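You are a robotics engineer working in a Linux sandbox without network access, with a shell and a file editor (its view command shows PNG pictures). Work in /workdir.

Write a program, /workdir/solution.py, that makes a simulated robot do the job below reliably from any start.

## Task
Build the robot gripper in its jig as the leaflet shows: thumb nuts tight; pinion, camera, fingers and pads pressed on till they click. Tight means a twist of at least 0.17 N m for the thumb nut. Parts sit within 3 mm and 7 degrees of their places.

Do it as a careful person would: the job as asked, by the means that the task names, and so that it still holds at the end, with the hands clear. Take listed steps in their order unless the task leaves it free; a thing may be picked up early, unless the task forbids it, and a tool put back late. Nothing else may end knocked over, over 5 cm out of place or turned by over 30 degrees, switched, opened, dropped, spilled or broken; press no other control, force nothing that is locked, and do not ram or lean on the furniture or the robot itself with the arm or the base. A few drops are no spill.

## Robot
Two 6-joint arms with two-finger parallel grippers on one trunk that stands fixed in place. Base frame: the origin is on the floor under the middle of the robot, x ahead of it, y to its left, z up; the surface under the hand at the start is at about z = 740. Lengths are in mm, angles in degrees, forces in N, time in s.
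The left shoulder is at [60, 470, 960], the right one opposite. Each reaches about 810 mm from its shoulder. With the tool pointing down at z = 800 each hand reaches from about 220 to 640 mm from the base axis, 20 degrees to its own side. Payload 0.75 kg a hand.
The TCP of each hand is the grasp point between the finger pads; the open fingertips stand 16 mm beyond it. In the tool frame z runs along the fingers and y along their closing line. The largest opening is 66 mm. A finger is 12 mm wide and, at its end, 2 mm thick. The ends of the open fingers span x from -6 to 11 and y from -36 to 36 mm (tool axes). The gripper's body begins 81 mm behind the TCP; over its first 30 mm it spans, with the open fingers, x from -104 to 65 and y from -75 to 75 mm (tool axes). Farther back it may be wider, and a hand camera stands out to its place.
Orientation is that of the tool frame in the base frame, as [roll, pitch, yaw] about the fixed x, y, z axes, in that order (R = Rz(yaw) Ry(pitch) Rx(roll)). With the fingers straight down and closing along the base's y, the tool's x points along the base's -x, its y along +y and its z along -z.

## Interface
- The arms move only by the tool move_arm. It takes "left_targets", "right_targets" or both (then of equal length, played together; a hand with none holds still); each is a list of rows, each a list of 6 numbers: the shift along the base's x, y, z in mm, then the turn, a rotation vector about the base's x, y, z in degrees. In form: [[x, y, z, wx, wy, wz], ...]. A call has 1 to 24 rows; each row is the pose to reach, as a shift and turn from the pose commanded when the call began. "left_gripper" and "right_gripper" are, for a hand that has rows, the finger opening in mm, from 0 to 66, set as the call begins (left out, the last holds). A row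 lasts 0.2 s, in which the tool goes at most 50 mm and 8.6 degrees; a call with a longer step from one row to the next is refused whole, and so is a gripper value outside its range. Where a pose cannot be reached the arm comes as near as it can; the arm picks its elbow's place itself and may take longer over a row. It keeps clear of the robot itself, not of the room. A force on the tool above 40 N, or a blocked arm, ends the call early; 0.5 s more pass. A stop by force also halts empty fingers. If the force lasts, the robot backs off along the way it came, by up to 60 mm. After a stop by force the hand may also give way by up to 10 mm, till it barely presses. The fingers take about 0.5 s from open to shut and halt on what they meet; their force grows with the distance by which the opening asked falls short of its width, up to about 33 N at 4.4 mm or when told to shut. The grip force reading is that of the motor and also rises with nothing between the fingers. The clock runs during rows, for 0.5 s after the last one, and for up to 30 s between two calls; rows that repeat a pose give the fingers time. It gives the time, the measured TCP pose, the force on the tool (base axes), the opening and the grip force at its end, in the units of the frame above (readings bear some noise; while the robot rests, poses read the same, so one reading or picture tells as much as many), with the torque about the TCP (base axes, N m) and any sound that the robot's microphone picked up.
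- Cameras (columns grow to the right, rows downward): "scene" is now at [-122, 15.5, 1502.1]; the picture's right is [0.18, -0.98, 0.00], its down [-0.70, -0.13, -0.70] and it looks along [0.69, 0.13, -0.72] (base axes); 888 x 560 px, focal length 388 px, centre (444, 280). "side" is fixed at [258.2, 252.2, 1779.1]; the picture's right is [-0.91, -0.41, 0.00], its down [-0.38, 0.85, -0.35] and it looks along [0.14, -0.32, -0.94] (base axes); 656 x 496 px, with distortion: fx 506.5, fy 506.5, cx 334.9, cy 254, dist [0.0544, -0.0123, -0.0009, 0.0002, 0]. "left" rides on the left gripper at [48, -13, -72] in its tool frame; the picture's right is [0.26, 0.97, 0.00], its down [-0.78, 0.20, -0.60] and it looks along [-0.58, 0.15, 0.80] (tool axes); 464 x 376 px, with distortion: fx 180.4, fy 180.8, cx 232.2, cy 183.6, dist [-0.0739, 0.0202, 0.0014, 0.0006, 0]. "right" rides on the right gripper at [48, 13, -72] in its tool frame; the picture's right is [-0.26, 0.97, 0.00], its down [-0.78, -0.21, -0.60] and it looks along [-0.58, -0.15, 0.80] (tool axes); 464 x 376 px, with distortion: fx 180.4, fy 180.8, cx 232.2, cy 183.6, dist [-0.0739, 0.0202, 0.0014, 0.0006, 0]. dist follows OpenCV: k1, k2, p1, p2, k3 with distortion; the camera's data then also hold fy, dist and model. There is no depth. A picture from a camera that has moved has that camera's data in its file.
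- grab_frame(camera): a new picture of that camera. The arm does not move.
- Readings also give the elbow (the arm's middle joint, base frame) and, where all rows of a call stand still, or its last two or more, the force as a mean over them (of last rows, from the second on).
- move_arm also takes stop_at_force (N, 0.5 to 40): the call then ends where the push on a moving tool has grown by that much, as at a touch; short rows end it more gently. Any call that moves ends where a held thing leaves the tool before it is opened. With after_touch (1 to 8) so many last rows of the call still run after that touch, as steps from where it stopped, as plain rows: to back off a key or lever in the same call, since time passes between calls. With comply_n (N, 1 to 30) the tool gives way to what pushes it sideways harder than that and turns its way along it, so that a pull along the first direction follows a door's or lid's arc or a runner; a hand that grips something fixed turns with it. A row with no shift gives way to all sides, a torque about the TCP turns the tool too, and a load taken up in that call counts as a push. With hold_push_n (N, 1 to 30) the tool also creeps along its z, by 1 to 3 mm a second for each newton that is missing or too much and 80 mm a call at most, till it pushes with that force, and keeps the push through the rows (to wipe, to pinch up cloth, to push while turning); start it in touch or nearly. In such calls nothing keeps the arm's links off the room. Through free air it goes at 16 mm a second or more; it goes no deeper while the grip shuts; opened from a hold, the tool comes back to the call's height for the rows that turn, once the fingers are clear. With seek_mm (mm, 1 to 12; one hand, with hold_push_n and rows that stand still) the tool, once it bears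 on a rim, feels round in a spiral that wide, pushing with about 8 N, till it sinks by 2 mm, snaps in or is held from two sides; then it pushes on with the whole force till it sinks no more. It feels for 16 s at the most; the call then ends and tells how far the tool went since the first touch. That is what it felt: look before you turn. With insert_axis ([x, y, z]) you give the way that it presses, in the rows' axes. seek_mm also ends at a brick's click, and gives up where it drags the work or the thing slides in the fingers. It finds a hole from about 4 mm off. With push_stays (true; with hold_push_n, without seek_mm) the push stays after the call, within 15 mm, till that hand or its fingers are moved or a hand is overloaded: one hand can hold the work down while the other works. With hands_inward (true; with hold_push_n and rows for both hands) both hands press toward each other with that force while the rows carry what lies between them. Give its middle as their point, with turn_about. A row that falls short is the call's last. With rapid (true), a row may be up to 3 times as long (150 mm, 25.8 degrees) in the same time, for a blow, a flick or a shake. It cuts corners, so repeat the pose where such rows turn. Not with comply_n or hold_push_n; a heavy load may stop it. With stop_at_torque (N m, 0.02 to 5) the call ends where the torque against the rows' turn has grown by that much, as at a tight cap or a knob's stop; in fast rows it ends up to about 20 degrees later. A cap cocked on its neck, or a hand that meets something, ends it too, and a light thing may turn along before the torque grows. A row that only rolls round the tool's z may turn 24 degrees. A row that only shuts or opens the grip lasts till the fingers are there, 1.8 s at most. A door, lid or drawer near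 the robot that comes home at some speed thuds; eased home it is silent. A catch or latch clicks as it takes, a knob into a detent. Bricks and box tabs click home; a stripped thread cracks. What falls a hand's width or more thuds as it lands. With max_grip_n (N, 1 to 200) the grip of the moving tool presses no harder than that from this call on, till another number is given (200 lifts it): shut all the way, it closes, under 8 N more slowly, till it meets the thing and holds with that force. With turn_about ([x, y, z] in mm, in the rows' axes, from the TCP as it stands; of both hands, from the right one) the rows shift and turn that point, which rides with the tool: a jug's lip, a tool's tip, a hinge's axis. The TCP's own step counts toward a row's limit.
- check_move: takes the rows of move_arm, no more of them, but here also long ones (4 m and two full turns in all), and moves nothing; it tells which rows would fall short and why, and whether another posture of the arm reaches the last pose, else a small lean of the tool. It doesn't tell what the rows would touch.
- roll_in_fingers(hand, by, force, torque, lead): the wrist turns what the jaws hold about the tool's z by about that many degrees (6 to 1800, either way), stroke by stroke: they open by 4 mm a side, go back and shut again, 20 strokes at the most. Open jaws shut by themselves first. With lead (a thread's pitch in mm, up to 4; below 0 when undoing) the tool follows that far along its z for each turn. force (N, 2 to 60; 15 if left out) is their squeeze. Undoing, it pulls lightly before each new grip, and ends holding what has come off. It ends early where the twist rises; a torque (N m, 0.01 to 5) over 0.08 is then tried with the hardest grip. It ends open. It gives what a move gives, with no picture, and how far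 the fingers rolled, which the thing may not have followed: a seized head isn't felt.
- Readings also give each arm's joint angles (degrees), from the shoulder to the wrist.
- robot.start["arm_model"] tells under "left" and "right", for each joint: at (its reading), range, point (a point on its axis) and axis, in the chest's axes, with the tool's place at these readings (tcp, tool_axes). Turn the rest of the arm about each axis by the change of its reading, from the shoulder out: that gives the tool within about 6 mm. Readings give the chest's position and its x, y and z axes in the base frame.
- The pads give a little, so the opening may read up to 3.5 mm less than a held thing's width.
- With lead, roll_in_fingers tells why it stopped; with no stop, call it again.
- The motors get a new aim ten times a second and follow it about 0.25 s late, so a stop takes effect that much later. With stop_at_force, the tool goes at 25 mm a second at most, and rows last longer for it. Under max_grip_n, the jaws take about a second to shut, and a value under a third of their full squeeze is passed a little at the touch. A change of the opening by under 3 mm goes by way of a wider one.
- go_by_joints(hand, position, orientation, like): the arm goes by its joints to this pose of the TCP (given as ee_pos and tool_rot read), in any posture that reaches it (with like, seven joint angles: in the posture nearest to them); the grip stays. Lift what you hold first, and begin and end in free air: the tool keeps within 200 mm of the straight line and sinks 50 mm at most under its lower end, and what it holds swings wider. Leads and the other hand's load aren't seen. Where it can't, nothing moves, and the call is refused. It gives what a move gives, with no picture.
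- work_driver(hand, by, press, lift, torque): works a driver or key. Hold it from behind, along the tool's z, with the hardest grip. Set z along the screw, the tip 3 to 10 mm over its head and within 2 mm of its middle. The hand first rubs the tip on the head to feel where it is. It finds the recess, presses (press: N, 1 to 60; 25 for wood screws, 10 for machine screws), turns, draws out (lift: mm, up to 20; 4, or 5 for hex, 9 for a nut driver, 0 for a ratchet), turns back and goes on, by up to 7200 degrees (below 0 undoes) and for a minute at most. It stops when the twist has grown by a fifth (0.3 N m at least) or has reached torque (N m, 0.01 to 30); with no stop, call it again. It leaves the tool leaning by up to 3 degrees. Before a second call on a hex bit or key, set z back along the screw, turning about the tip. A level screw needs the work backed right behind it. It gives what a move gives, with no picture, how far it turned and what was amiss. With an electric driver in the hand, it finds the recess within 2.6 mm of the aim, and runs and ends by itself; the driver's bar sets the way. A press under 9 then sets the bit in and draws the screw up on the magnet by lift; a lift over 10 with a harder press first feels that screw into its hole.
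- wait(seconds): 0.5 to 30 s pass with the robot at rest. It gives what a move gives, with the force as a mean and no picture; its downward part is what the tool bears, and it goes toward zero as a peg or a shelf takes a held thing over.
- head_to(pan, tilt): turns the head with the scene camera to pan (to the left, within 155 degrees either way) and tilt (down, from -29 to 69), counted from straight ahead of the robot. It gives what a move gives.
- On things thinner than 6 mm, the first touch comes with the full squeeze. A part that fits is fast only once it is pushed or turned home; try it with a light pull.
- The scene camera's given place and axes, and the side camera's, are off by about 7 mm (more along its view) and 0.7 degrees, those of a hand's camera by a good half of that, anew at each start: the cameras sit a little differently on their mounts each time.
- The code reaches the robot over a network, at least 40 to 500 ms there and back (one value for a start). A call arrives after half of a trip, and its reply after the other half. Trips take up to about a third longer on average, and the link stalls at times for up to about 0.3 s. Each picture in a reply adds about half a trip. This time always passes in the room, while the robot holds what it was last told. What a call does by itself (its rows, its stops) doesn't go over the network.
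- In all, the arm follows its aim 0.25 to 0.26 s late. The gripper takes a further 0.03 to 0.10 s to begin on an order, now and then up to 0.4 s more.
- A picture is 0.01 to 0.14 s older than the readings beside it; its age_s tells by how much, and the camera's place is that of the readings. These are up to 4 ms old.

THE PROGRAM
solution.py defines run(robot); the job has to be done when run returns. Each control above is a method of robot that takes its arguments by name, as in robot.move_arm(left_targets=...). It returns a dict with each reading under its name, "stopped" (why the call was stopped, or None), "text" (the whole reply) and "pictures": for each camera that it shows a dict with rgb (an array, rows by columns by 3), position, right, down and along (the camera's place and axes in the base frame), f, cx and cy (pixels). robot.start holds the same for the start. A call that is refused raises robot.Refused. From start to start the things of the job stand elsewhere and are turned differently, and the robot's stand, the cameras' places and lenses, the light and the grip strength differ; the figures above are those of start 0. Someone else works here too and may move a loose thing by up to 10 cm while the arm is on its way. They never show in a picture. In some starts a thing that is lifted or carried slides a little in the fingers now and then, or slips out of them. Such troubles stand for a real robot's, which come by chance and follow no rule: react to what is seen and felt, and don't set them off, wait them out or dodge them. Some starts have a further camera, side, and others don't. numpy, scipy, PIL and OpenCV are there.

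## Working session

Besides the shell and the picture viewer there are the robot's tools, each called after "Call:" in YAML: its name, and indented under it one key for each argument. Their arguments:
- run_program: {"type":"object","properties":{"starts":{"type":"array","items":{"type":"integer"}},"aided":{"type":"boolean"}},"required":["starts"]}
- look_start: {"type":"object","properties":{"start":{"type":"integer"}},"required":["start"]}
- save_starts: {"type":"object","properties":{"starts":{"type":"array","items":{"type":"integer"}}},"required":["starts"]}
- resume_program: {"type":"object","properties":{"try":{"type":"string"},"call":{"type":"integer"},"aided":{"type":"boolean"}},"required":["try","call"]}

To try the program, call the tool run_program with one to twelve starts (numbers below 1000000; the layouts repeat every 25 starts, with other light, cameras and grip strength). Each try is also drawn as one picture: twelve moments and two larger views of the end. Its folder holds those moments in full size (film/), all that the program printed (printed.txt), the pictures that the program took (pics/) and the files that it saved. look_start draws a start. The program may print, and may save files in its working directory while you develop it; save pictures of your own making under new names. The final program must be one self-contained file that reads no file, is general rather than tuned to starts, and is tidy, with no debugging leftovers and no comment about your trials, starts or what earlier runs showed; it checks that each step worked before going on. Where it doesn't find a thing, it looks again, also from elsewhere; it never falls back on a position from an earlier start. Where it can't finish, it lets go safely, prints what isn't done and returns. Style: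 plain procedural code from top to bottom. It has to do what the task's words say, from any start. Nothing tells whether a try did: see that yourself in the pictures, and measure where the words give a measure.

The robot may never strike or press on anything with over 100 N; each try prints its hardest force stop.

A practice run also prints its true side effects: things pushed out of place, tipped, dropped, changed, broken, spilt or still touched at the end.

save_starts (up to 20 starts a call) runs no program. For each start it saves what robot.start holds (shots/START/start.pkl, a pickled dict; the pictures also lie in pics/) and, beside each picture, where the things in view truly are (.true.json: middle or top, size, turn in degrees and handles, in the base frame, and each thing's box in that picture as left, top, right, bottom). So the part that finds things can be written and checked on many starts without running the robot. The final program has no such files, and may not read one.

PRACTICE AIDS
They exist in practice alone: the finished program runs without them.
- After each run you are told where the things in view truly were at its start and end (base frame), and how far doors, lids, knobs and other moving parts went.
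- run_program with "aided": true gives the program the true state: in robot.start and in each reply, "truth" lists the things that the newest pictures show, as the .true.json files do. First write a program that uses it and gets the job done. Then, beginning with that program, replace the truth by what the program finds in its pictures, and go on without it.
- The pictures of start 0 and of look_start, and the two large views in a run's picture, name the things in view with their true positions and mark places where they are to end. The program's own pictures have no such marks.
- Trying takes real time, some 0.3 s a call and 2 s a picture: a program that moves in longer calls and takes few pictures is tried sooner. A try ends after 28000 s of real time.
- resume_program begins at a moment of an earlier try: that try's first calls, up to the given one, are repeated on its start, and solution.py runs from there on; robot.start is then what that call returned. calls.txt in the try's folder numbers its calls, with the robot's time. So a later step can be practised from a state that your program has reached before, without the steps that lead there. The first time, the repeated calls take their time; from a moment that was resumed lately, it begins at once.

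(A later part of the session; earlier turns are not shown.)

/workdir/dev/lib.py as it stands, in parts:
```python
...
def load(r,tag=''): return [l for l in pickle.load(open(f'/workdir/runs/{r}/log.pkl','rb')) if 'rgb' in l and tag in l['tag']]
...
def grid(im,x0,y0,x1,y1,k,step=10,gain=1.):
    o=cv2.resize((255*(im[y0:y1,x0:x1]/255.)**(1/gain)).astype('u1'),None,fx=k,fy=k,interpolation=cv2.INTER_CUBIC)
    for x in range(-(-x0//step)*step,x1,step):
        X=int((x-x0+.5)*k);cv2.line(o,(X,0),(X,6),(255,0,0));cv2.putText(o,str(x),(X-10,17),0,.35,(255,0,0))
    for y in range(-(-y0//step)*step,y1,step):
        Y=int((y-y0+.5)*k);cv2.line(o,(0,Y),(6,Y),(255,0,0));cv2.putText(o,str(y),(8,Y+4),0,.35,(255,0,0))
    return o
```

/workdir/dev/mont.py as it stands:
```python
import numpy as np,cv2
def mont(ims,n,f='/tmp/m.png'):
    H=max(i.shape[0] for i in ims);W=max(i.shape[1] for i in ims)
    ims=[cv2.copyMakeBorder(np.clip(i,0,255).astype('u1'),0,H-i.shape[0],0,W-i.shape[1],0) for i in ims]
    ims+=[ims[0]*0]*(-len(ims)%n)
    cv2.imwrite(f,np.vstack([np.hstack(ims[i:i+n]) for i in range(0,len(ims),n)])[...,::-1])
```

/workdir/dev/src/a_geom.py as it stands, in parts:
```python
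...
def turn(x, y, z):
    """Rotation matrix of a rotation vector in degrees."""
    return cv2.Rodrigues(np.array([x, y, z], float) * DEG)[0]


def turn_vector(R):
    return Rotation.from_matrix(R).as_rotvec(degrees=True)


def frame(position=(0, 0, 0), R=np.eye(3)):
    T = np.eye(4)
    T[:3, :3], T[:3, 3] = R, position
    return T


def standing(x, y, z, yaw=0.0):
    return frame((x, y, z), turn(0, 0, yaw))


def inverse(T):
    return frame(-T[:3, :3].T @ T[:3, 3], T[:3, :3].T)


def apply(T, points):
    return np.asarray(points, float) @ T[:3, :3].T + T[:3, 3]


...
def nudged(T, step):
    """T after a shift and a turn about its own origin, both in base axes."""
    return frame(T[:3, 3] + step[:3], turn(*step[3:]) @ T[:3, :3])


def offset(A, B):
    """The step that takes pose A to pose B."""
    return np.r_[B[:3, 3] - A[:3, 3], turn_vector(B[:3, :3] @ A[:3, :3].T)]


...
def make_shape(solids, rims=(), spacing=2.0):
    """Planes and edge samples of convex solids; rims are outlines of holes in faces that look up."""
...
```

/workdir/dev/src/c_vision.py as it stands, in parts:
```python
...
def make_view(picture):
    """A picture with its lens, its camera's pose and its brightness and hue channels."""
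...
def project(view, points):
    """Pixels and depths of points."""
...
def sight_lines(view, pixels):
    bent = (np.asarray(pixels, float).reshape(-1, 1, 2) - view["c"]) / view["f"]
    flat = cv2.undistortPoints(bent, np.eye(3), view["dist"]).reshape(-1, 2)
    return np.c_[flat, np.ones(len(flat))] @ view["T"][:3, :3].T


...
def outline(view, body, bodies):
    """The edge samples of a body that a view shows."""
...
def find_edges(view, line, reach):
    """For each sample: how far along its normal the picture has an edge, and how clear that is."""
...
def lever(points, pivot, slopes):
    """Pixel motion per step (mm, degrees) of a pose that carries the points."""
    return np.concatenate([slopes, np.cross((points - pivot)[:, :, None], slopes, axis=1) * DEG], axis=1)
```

View /tmp/m.png

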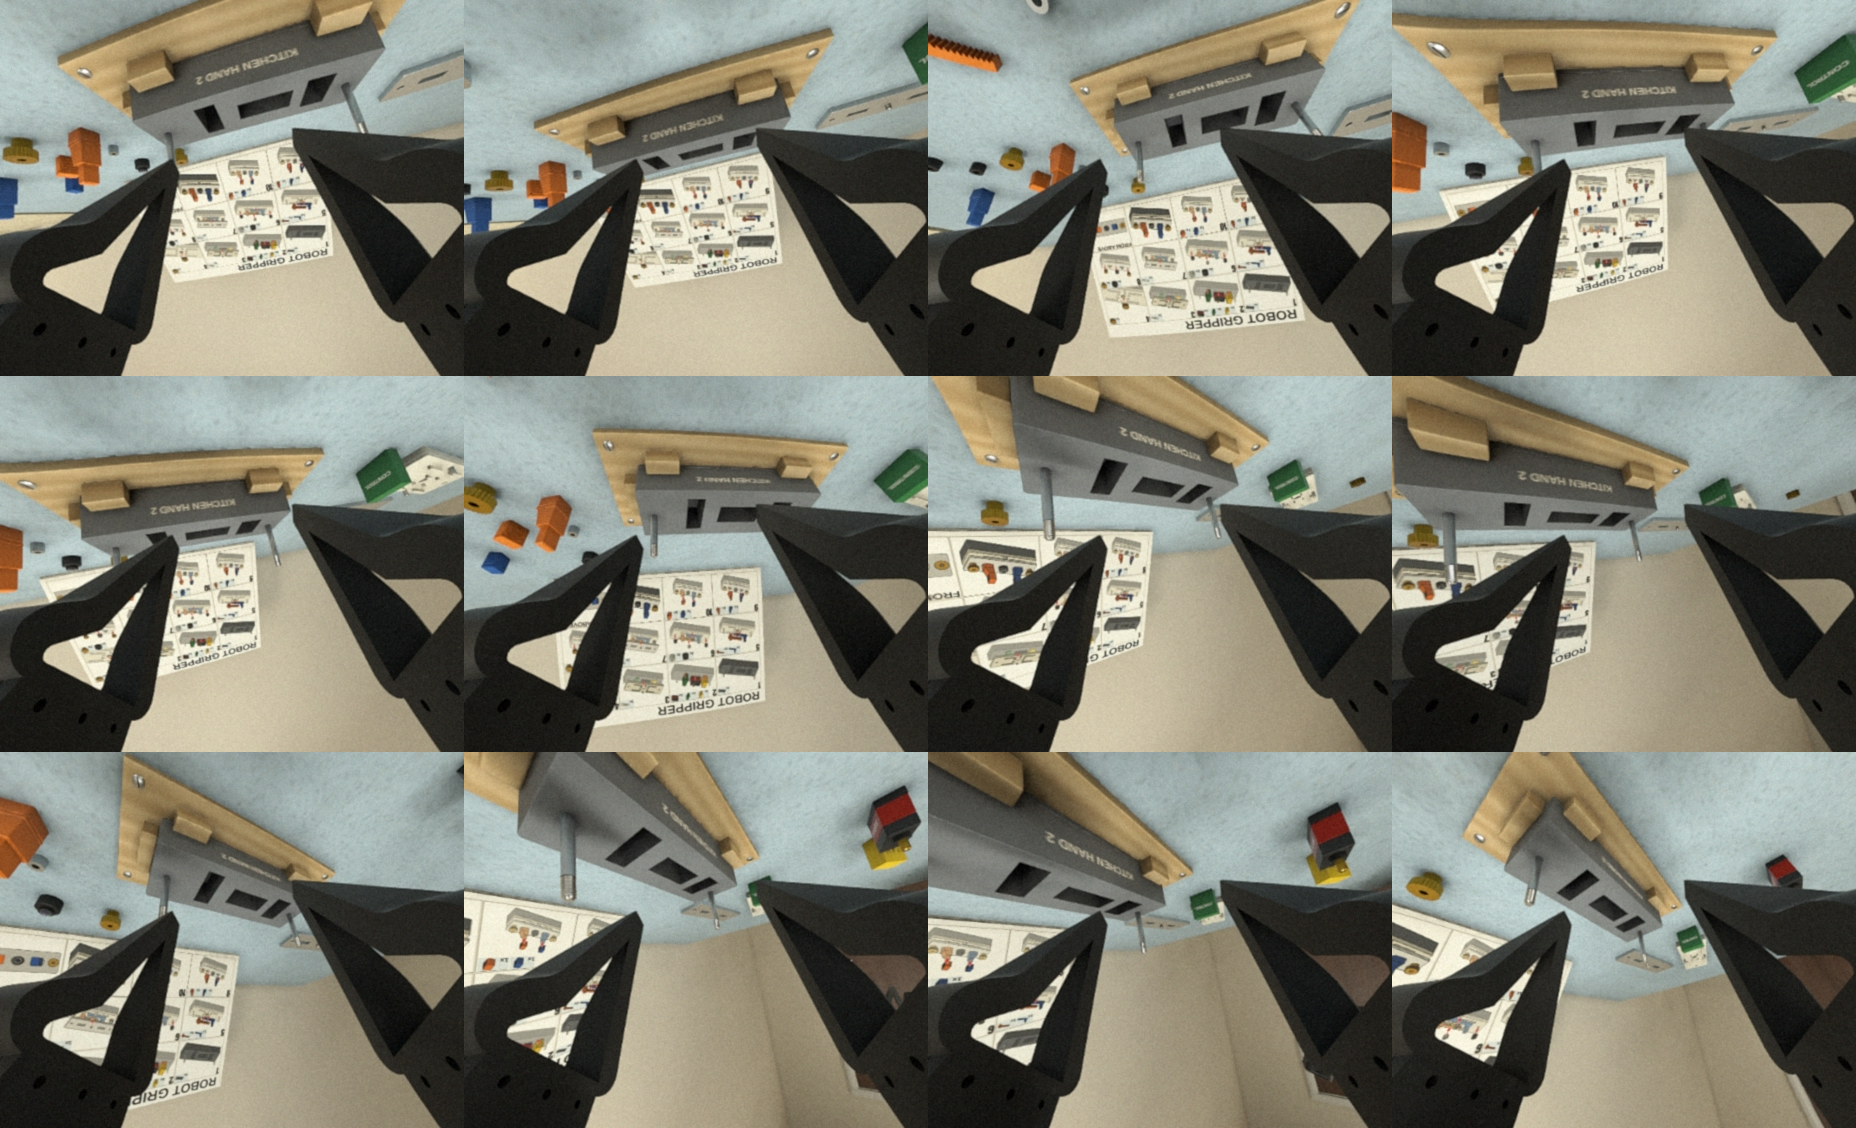

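View /workdir/shots/3/pics/000_scene.png

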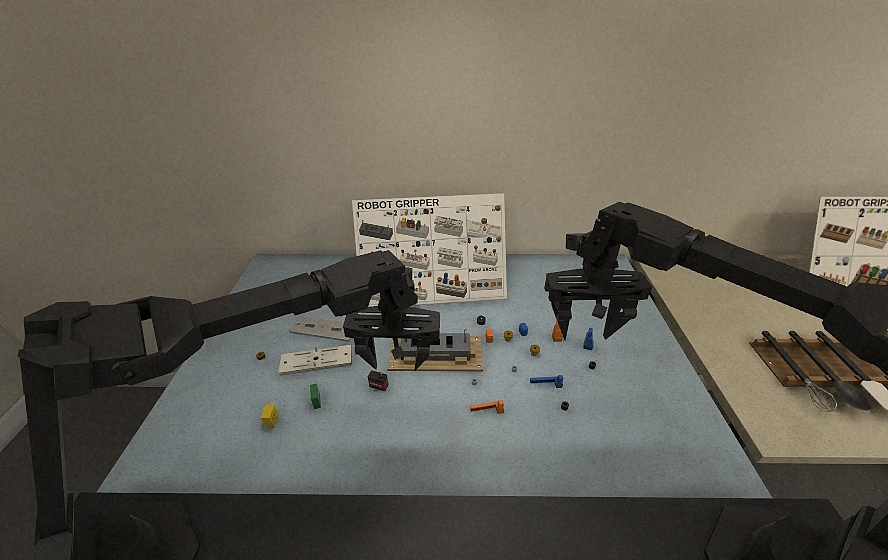

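```bash
cd /workdir/dev && cat > /tmp/t.py <<'E'
import sys;sys.path.insert(0,'/workdir/dev')
from lib import *
L=load('005_start0','jig')
print(L[0].keys()); print([ (t['name'],t['centre'],t['size'],t['yaw']) for t in L[0]['truth']])
mont([grid(L[5]['rgb'],110,30,400,200,3),grid(L[9]['rgb'],0,0,290,170,3),grid(L[8]['rgb'],80,0,370,170,3),grid(L[3]['rgb'],0,0,400,170,2.2)],2)
E
python3 /tmp/t.py
```

```text
dict_keys(['position', 'right', 'down', 'along', 'f', 'cx', 'cy', 'fy', 'dist', 'model', 'age_s', 'rgb', 'tag', 'cam', 'r', 'g', 'cmd'])Traceback (most recent call last):
  File "/tmp/t.py", line 4, in <module>
    print(L[0].keys()); print([ (t['name'],t['centre'],t['size'],t['yaw']) for t in L[0]['truth']])
                                                                                    ~~~~^^^^^^^^^
KeyError: 'truth'
```

View /tmp/m.png

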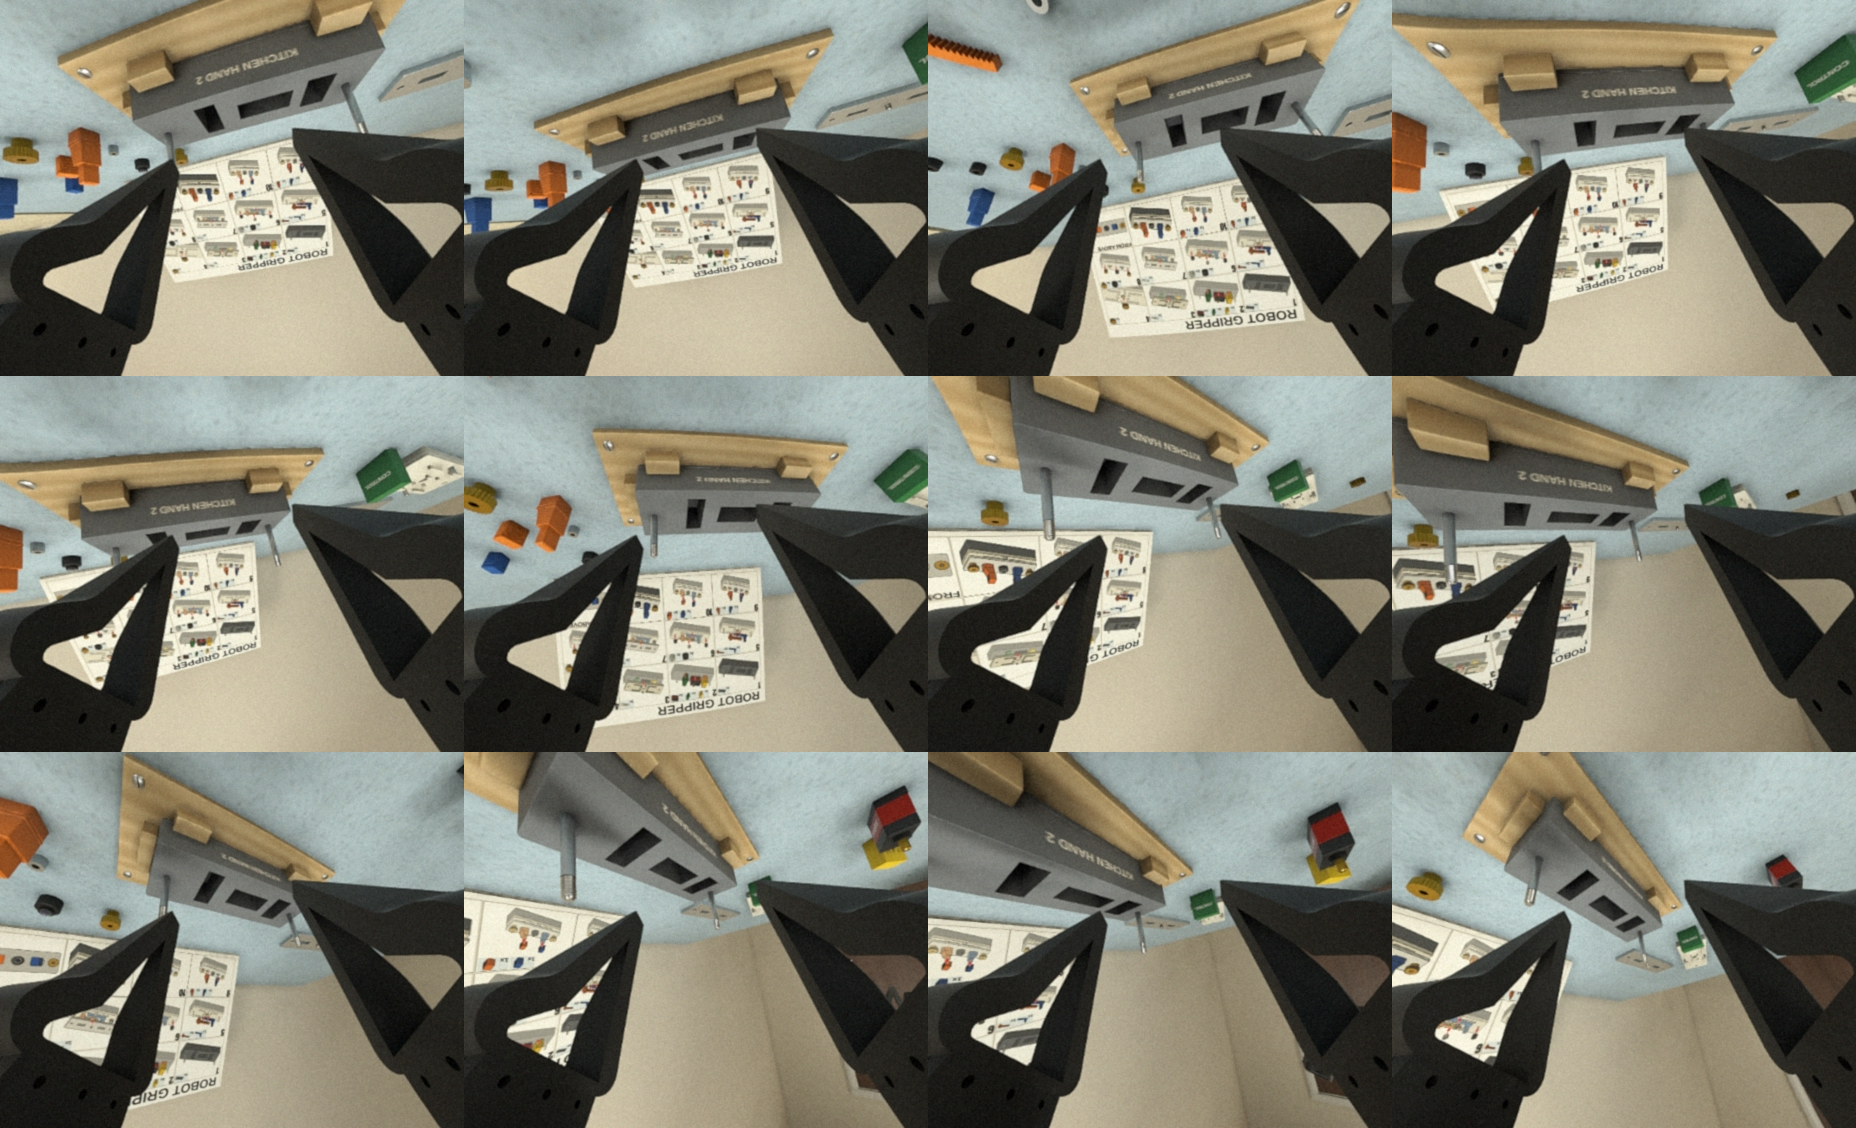

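```bash
cd /workdir/dev && cat > /tmp/t.py <<'E'
import sys;sys.path.insert(0,'/workdir/dev')
from lib import *
L=load('005_start0','jig')
mont([grid(L[5]['rgb'],110,30,400,200,3),grid(L[9]['rgb'],0,0,290,170,3),grid(L[8]['rgb'],80,0,370,170,3),grid(L[3]['rgb'],0,0,400,170,2.2)],2)
lay=pickle.load(open('layouts.pkl','rb'));print(type(lay),list(lay)[:30]);k=list(lay)[0];print(lay[k] if len(str(lay[k]))<1500 else str(lay[k])[:600])
E
rm /tmp/m.png; python3 /tmp/t.py
```

```text
<class 'dict'> ['servo motor', 'motor controller', 'battery pack', 'guide deck', 'slotted cover', 'orange rack bar', 'steel roller', 'cover spacer', 'blue rack bar', 'brass pinion', 'thumb nut', 'palm camera', 'orange finger']
[(0, {'name': 'servo motor', 'centre': [377.0, 68.0, 767.0], 'size': [40.0, 20.0, 55.0], 'yaw': -83.0, 'tilt': 0, 'foot_top_z': [740.0, 795.0], 'box': [210, 93, 234, 112]}), (1, {'name': 'servo motor', 'centre': [459.0, 154.0, 767.0], 'size': [40.0, 20.0, 55.0], 'yaw': -80.0, 'tilt': 0, 'foot_top_z': [740.0, 795.0], 'box': [229, 150, 248, 168]}), (2, {'name': 'servo motor', 'centre': [414.0, 158.0, 767.0], 'size': [40.0, 20.0, 55.0], 'yaw': -106.0, 'tilt': 0, 'foot_top_z': [740.0, 795.0], 'box': [260, 139, 289, 168]}), (3, {'name': 'servo motor', 'centre': [456.0, 165.0, 767.0], 'size': [40.0,
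```

View /tmp/m.png

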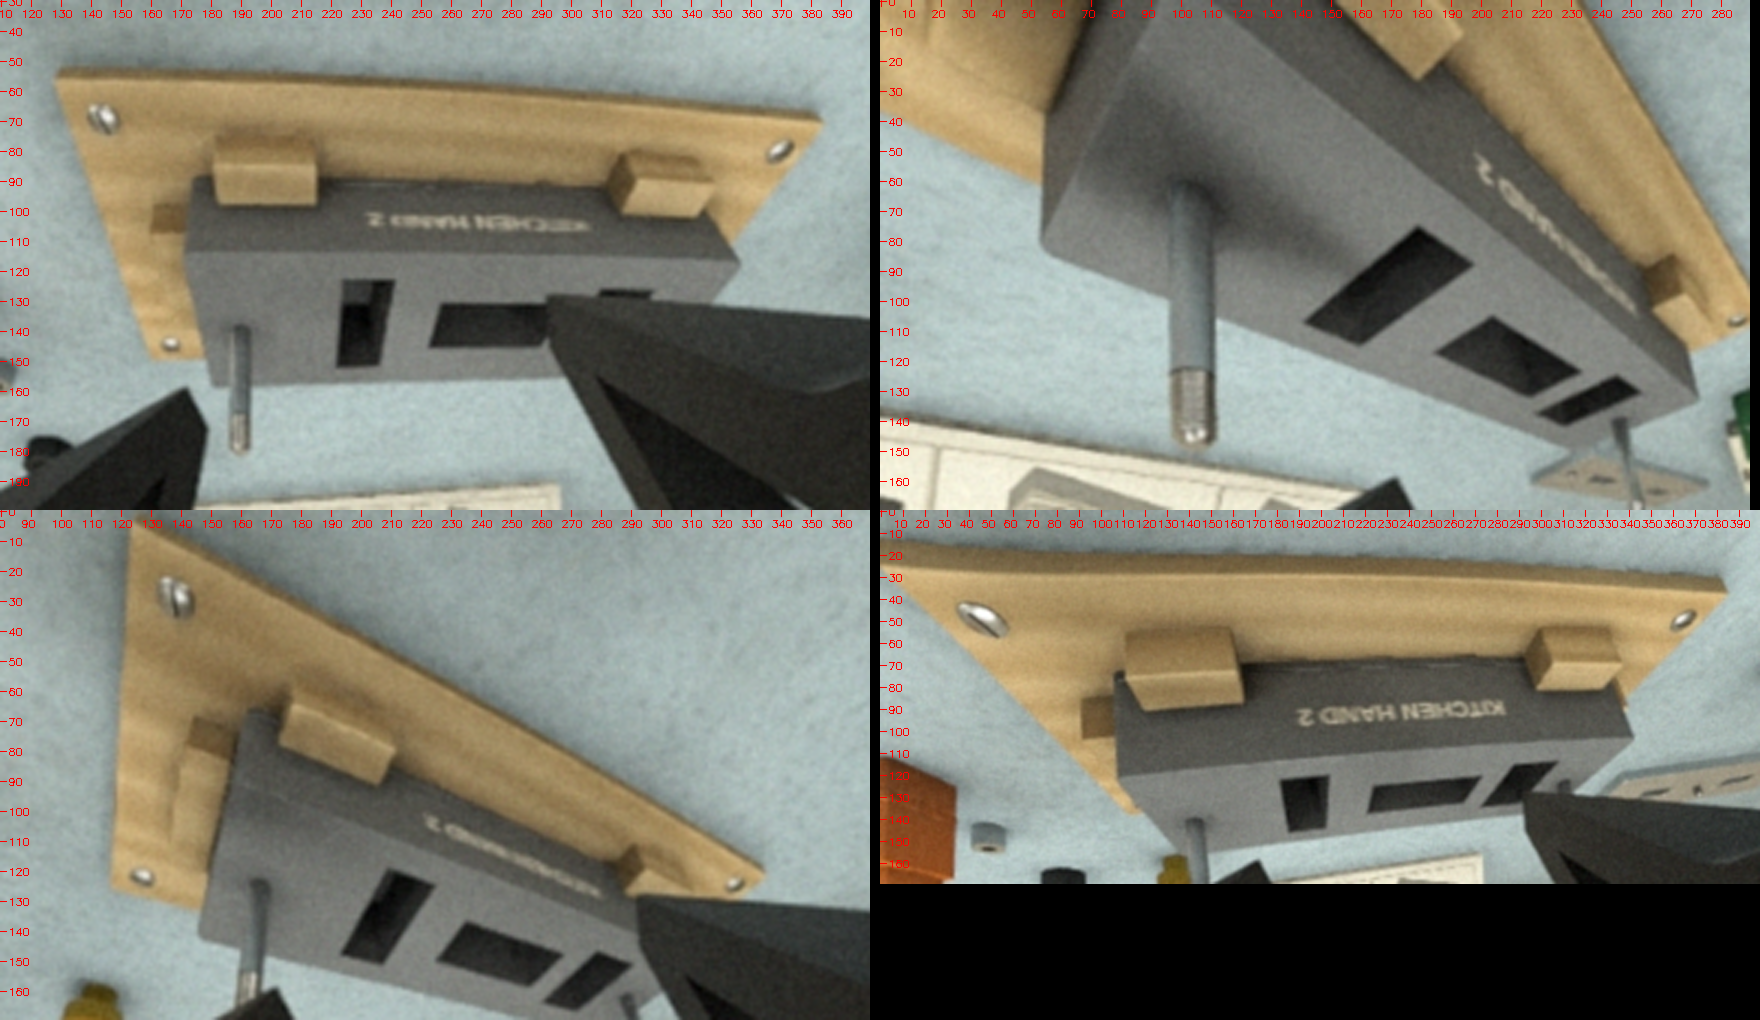

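```bash
cd /workdir/dev && cat > /tmp/t.py <<'E'
import sys;sys.path.insert(0,'/workdir/dev')
from lib import *
from scipy.optimize import least_squares
L=load('005_start0','jig')
P=dict(bx=115,by=52,bz=8,hz=48,cx0=26,cx1=42,cy=20,sx0=-31,sx1=11,sy=11,ax0=-57,ax1=-37,ay=17,stx=72,stz=90,k0=50,k1=74,ky0=30,ky1=40,kz=20)
def pk(a,b,c):return [f'{b},-{c},hz',f'{a},-{c},hz',f'{a},{c},hz',f'{b},{c},hz']
C,S_,A=pk('cx0','cx1','cy'),pk('sx0','sx1','sy'),pk('ax0','ax1','ay');K=['k1,-ky1,kz','k0,-ky1,kz','k0,-ky0,kz','k1,-ky0,kz']
O={5:((110,30,3,0,0),[('bx,-by,bz',(55,80)),('-bx,-by,bz',(822,122)),('bx,by,bz',(151,358)),('85,-29,hz',(185,252)),('-85,-29,hz',(741,263)),('85,29,hz',(212,387)),*zip(C,[(342,280),(396,280),(380,366),(336,367)]),(S_[0],(440,303)),(S_[3],(428,347)),('stx,0,hz',(240,330)),('stx,0,stz',(240,450)),('85,-29,bz',(192,177)),*zip(K,[(215,166),(318,167),(318,205),(217,203)])]),
9:((0,0,3,880,0),[('85,29,hz',(1040,248)),('-85,-29,hz',(1698,398)),('-85,29,hz',(1573,447)),*zip(C,[(1418,226),(1473,264),(1358,346),(1303,322)]),*zip(S_,[(1492,316),(1581,371),(1530,397),(1435,353)]),*zip(A,[(1616,375),(1641,392),(1562,426),(1535,414)]),('stx,0,hz',(1190,195)),('stx,0,stz',(1194,438))]),
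8:((80,0,3,0,510),[('bx,-by,bz',(131,525)),('-bx,-by,bz',(765,880)),('bx,by,bz',(111,887)),('85,29,hz',(198,937)),*zip(C,[(389,868),(435,884),(384,964),(340,953)]),*zip(S_,[(467,921),(562,953),(530,987),(436,962)]),*zip(A,[(598,951),(633,964),(577,1010),(543,1002)])]),
3:((0,0,2.2,880,510),[('-bx,-by,bz',(1727,593)),('-bx,-by,0',(1722,578)),('85,-29,hz',(1118,778)),('-85,-29,hz',(1633,737)),('85,-29,bz',(1114,672)),*zip(C,[(1281,779),(1329,775),(1327,828),(1290,832)]),*zip(S_,[(1375,786),(1481,775),(1463,802),(1367,812)]),*zip(K,[(1125,674),(1241,665),(1244,703),(1143,711)]),('k1,-ky1,bz',(1125,633)),('k0,-ky1,bz',(1233,626))])}
V={i:make_view(L[i]) for i in O};n=len(P);T0=standing(555,-20,740,-90)
def f(x):
    Q=dict(zip(P,x));r=[]
    for j,(i,((x0,y0,k,ox,oy),pts)) in enumerate(O.items()):
        T=nudged(T0,x[n+6*j:n+6*j+6]);X=np.array([eval(p,{},Q) for p,_ in pts],float);U=(np.array([u for _,u in pts])-[ox,oy])/k+[x0,y0]-.5
        r+=list((project(V[i],apply(T,X))[0]-U).ravel())
    return np.array(r)
s=least_squares(f,np.r_[list(P.values()),np.zeros(24)],loss='soft_l1')
print({k:round(float(v),1) for k,v in zip(P,s.x)},s.fun.std());print(s.x[n:].reshape(4,6))
E
python3 /tmp/t.py
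```

```text
{'bx': 116.2, 'by': 55.4, 'bz': 6.2, 'hz': 42.7, 'cx0': 26.0, 'cx1': 41.3, 'cy': 19.8, 'sx0': -31.4, 'sx1': 9.7, 'sy': 10.3, 'ax0': -61.0, 'ax1': -43.0, 'ay': 16.7, 'stx': 72.6, 'stz': 86.6, 'k0': 47.8, 'k1': 76.8, 'ky0': 28.9, 'ky1': 41.6, 'kz': 20.8} 0.4160793877910395
[[  0.57 -53.41  -7.89  -2.     1.74   0.54]
 [ -0.19 -37.8   -0.63   0.6    0.37   2.41]
 [ -1.29 -48.86  -7.57  -1.16   1.43   1.39]
 [ 13.73 -57.7   -3.15  -2.44  -0.53  -0.85]]
```

```bash
cd /workdir/dev && cat > /tmp/t.py <<'E'
import sys;sys.path.insert(0,'/workdir/dev')
from lib import *
L=load('005_start0','fing');print([l['r']['right_opening'] for l in L])
l=L[0];T=frame(l['r']['right_ee_pos'],Rotation.from_euler('xyz',l['r']['right_tool_rot'],degrees=True).as_matrix());np.set_printoptions(precision=4);print(inverse(T)@make_view(l)['T'])
for s in (0,1,2,4):
    l=load(f'005_start{s}','fing')[0];print(l['f'],l['fy'],l['cx'],l['cy'],l['dist'],l['rgb'].shape)
mont([grid(L[i]['rgb'],0,100,464,376,2,20,1.8) for i in (0,2,3,5)],2)
E
rm /tmp/m.png; python3 /tmp/t.py
```

```text
[65.9, 50.0, 35.1, 20.0, 10.0, 0.0]
[[ -0.256   -0.7756  -0.5769  47.5462]
 [  0.9667  -0.2048  -0.1536  12.8412]
 [  0.001   -0.597    0.8022 -73.0465]
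 [  0.       0.       0.       1.    ]]
180.4 180.8 232.2 183.6 [-0.0739  0.0202  0.0014  0.0006  0.    ] (376, 464, 3)
180.4 180.8 232.2 183.6 [-0.0739  0.0202  0.0014  0.0006  0.    ] (376, 464, 3)
180.4 180.8 232.2 183.6 [-0.0739  0.0202  0.0014  0.0006  0.    ] (376, 464, 3)
180.4 180.8 232.2 183.6 [-0.0739  0.0202  0.0014  0.0006  0.    ] (376, 464, 3)
```

View /tmp/m.png

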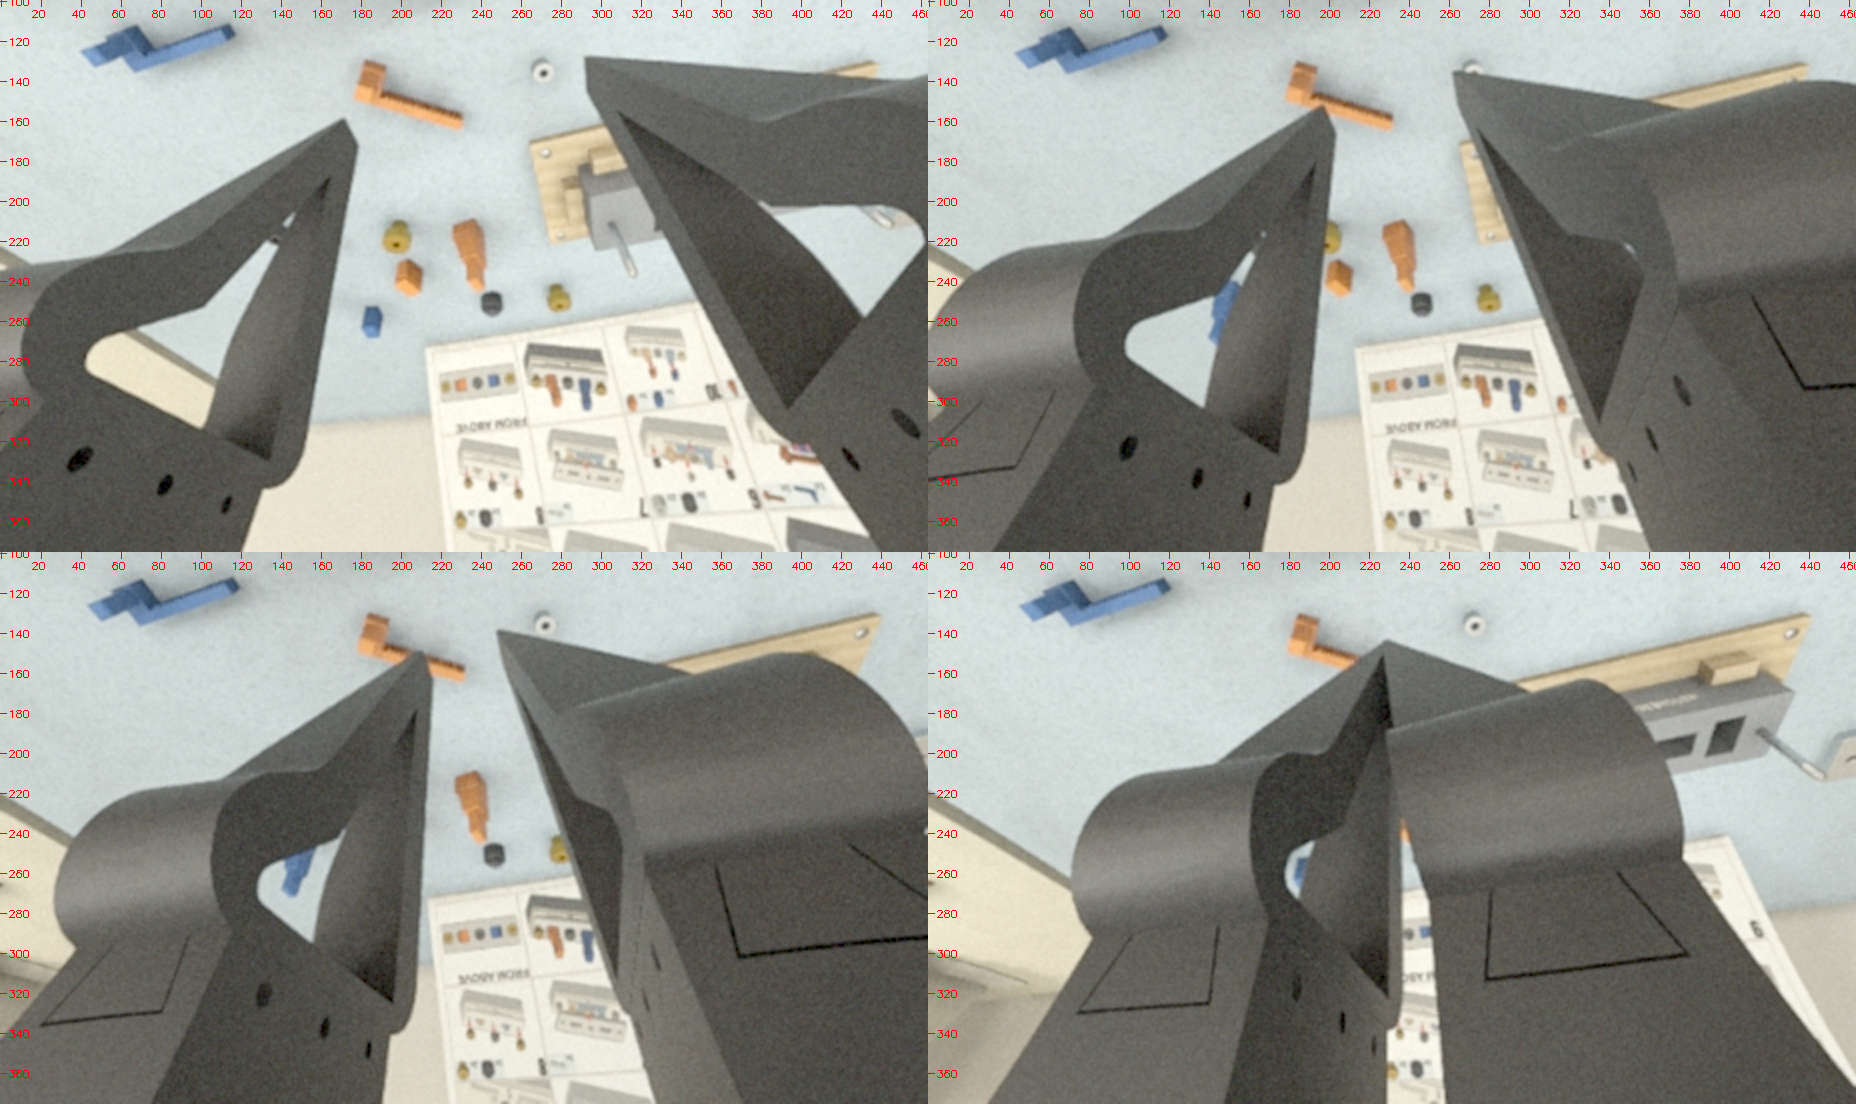

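```bash
cd /workdir/dev && cat >> lib.py <<'E'
def tool(l,h): return frame(l['r'][h+'_ee_pos'],Rotation.from_euler('xyz',l['r'][h+'_tool_rot'],degrees=True).as_matrix())
E
cat > /tmp/t.py <<'E'
import sys;sys.path.insert(0,'/workdir/dev')
from lib import *
for s in range(5):
    r=pickle.load(open(f'/workdir/shots/{s}/start.pkl','rb'))
    print([np.r_[(T:=inverse(tool({'r':r},h))@make_view(r['pictures'][h])['T'])[:3,3],turn_vector(T[:3,:3])] for h in('left','right')])
l=load('005_start0','fing')[0];v=make_view(l);v['T']=inverse(tool(l,'right'))@v['T']
for y,U in((-33,[(345,119),(358,147),(305,450),(280,487),(262,489),(331,177),(269,461),(205,306),(110,335),(84,362),(185,247),(100,260),(22,345),(45,400),(0,480)]),(33,[(585,57),(587,92),(762,410),(783,430),(618,110),(787,410),(762,203),(760,123),(850,97)])):
    d=sight_lines(v,np.array(U)/2+[0,100]-.5);e=v['T'][:3,3];print((e+d*((y-e[1])/d[:,1:2]))[:,[0,2]].round(1).tolist())
L=load('010_start1','show')
mont([255*(l['rgb'][:300]/255.)**.6 for l in L[:12]],4)
E
rm /tmp/m.png; python3 /tmp/t.py
```

```text
[array([ 48.21, -12.65, -72.48, -31.2 , -23.94,  72.39]), array([ 47.52,  12.65, -72.9 , -25.68, -33.4 , 100.79])]
[array([ 48.31, -13.21, -72.24, -31.25, -23.96,  72.43]), array([ 49.35,  12.03, -73.11, -25.68, -33.33, 100.81])]
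[array([ 48.53, -13.16, -72.2 , -31.23, -24.04,  72.42]), array([ 49.33,  13.61, -72.69, -25.75, -33.34, 100.82])]
[array([ 48.56, -12.96, -72.15, -31.08, -24.06,  72.43]), array([ 49.3 ,  12.02, -73.1 , -25.65, -33.52, 100.83])]
[array([ 48.51, -13.16, -71.99, -31.18, -23.98,  72.42]), array([ 49.02,  12.35, -72.99, -25.7 , -33.39, 100.75])]
[[8.1, 17.0], [-1.3, 16.2], [-17.5, -54.5], [-13.8, -60.2], [-9.8, -61.2], [3.3, -3.8], [-9.3, -58.0], [14.4, -46.2], [22.6, -54.7], [22.9, -57.7], [22.0, -42.1], [28.8, -49.6], [28.2, -58.4], [23.4, -61.1], [21.7, -65.9]]
[[11.6, 10.7], [2.0, 11.3], [-2.3, -59.1], [-0.3, -61.5], [9.3, -12.0], [2.9, -60.8], [20.7, -50.3], [27.5, -47.7], [33.2, -54.1]]
```

View /tmp/m.png

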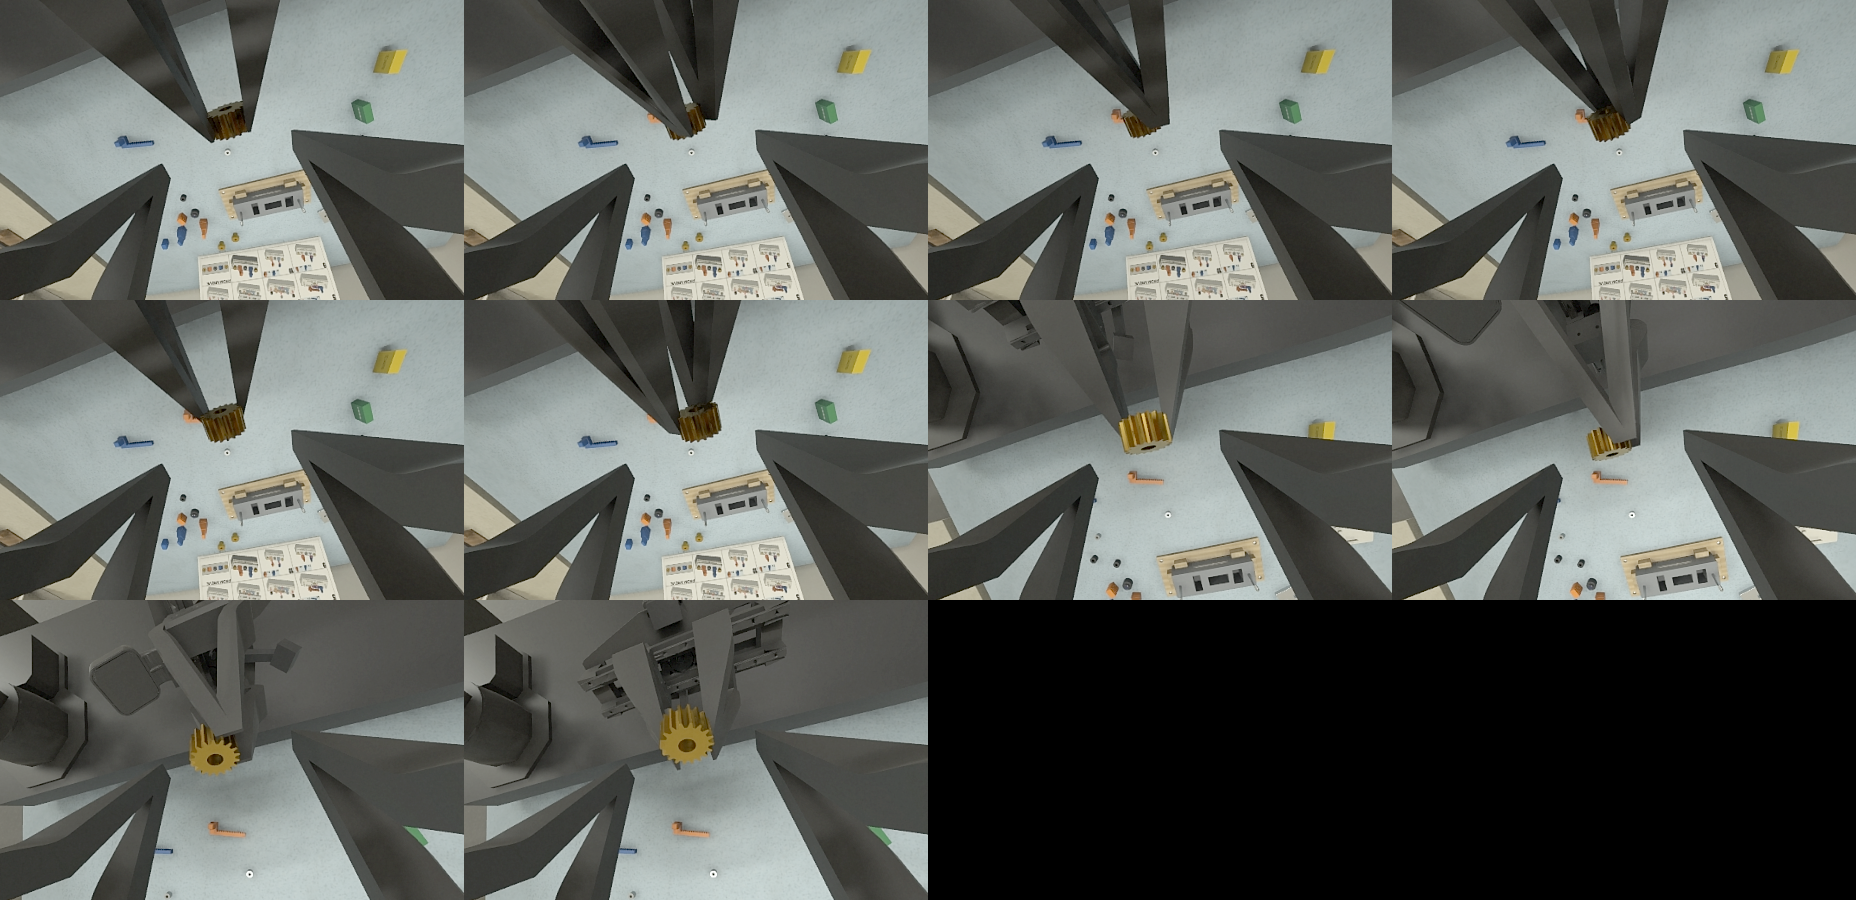

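```bash
cd /workdir/dev && cat > fitm.py <<'E'
from lib import *
def bundle(build,P,free,items,reaches=(6,4,3,2,2,1.5,1.5),psig=2.,verbose=True,keep=None):
    """items: dict(view,T,sig[,others,arg]); every item has own object pose (or shared by key 'g'); shared params"""
    P0=dict(P)
    for i,it in enumerate(items): it.setdefault('T0',it['T'].copy());it.setdefault('g',('own',i))
    G=list(dict.fromkeys(it['g'] for it in items))
    for reach in reaches:
        M={}
        for arg in {it.get('arg',()) for it in items}:
            def V(P): b=build(P,*arg);return np.vstack([s[1] for s in b[0]]+list(b[1]))
            M[arg]=make_shape(*build(P,*arg)),[(V({**P,k:P[k]+.01})-V(P))/.01 for k in free]
        n=len(free);N=n+6*len(G);seen=set()
        A=np.zeros((N,N));g=np.zeros(N);A[:n,:n]=np.eye(n)/psig**2;g[:n]=[(P0[k]-P[k])/psig**2 for k in free];rs=[]
        for it in items:
            sh,D=M[it.get('arg',())];i=G.index(it['g'])
            b={'shape':sh,'T':it['T']};it['body']=b;l=outline(it['view'],b,[b]+it.get('others',[]))
            ix=np.r_[np.arange(n),n+6*i+np.arange(6)].astype(int);s=np.array(it['sig'],float)
            if i not in seen:A[ix[n:],ix[n:]]+=1/s**2;g[ix[n:]]+=offset(it['T'],it['T0'])/s**2;seen.add(i)
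            if len(l['index'])<5:rs.append(9);continue
            d,c=find_edges(it['view'],l,reach);e=sh['edges'];k=l['index'];gr=np.einsum('nij,nj->ni',l['slopes'],l['normal'])
            if keep:c=c*keep(l,e)
            Jp=[dot(gr@it['T'][:3,:3],x[e['a'][k]]*(1-e['share'][k,None])+x[e['b'][k]]*e['share'][k,None]) for x in D]
            J=np.column_stack(Jp+[np.einsum('nij,nj->ni',lever(l['points'],it['T'][:3,3],l['slopes']),l['normal'])])
            w=c*np.minimum(l['length']/3,1)/(1+(d/(reach/4))**2)/.5**2
            A[np.ix_(ix,ix)]+=J.T@(J*w[:,None]);g[ix]+=J.T@(w*d);rs.append(np.median(abs(d[c>.3])) if (c>.3).any() else 9);it['l']=l;it['d']=d;it['c']=c
        x=np.linalg.solve(A,g)
        for j,k in enumerate(free):P[k]+=x[j]
        for it,r in zip(items,rs):i=G.index(it['g']);it['T']=nudged(it['T'],x[n+6*i:n+6*i+6]);it['body']['T']=it['T'];it['res']=r
    sd=np.sqrt(np.diag(np.linalg.inv(A)))
    if verbose:print(','.join(f'{k}={P[k]:.2f}'+(f'({sd[j]:.1f})' if sd[j]>.15 else '') for j,k in enumerate(free)),'\nres',np.percentile(rs,[0,50,80,100]),len(rs))
    return P
E
cat > fit_finger.py <<'E'
from fitm import *
def build(P,op):
    g=dict(P);S=[]
    for s in(-1,1):
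        blade=[(g['t1'],0,g['tz']),(g['t0'],0,g['tz']),(g['t1'],g['ty'],g['tz']),(g['t0'],g['ty'],g['tz']),(g['a0'],g['iy'],-57),(g['a1'],g['iy'],-45),(g['b0'],g['by'],-57),(g['b1'],g['by'],-45)]
        a=np.radians([-20,5,30,55,80,105,130,155]);bul=[(g['ux']+g['ur']*np.sin(t),y,g['uz']+g['ur']*np.cos(t)) for t in a for y in(g['uy0'],g['uy'])]
        base=[(x,y,z) for x in(g['e0'],g['e1']) for y in(g['ey0'],g['ey']) for z in(-57,-85)]
        for p in(blade,bul,base):S.append(('f',(np.array(p,float)+[0,op/2,0])*[1,s,1],0.))
    return S,[]
P=dict(t1=9.5,t0=0,tz=15,ty=2,a0=-10,a1=25,iy=0,b0=-10,b1=25,by=12,ux=23,uz=-56,ur=8,uy0=0,uy=19,e0=-5,e1=26,ey0=0,ey=19)
NOM={'left':frame((48.4,-13,-72.2),turn(-31.2,-24,72.42)),'right':frame((48.9,12.5,-72.9),turn(-25.7,-33.4,100.8))}
items=[]
def add(p,h,op,g):
    v=make_view(p);v['T']=NOM[h];items.append(dict(view=v,T=np.eye(4),sig=[3,3,3,.6,.6,.6],arg=(round(op),),g=g,h=h))
for s in range(25):
    r=pickle.load(open(f'/workdir/shots/{s}/start.pkl','rb'))
    for h in NOM:add(r['pictures'][h],h,66,(s,h))
for s in(0,1,2,4):
    for l in load(f'005_start{s}','fing')[1:5]:add(l,'right',l['r']['right_opening'],(s,'right'))
if __name__=='__main__':
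    ims=[]
    for h in NOM:
        a=np.mean([(it['view']['rgb'].mean(2)<70)*255. for it in items[:50] if it['h']==h],0);ims.append(cv2.resize(np.dstack([a]*3),None,fx=2,fy=2))
    mont(ims,2)
E
rm /tmp/m.png; python3 fit_finger.py
```

```text
(no output)
```

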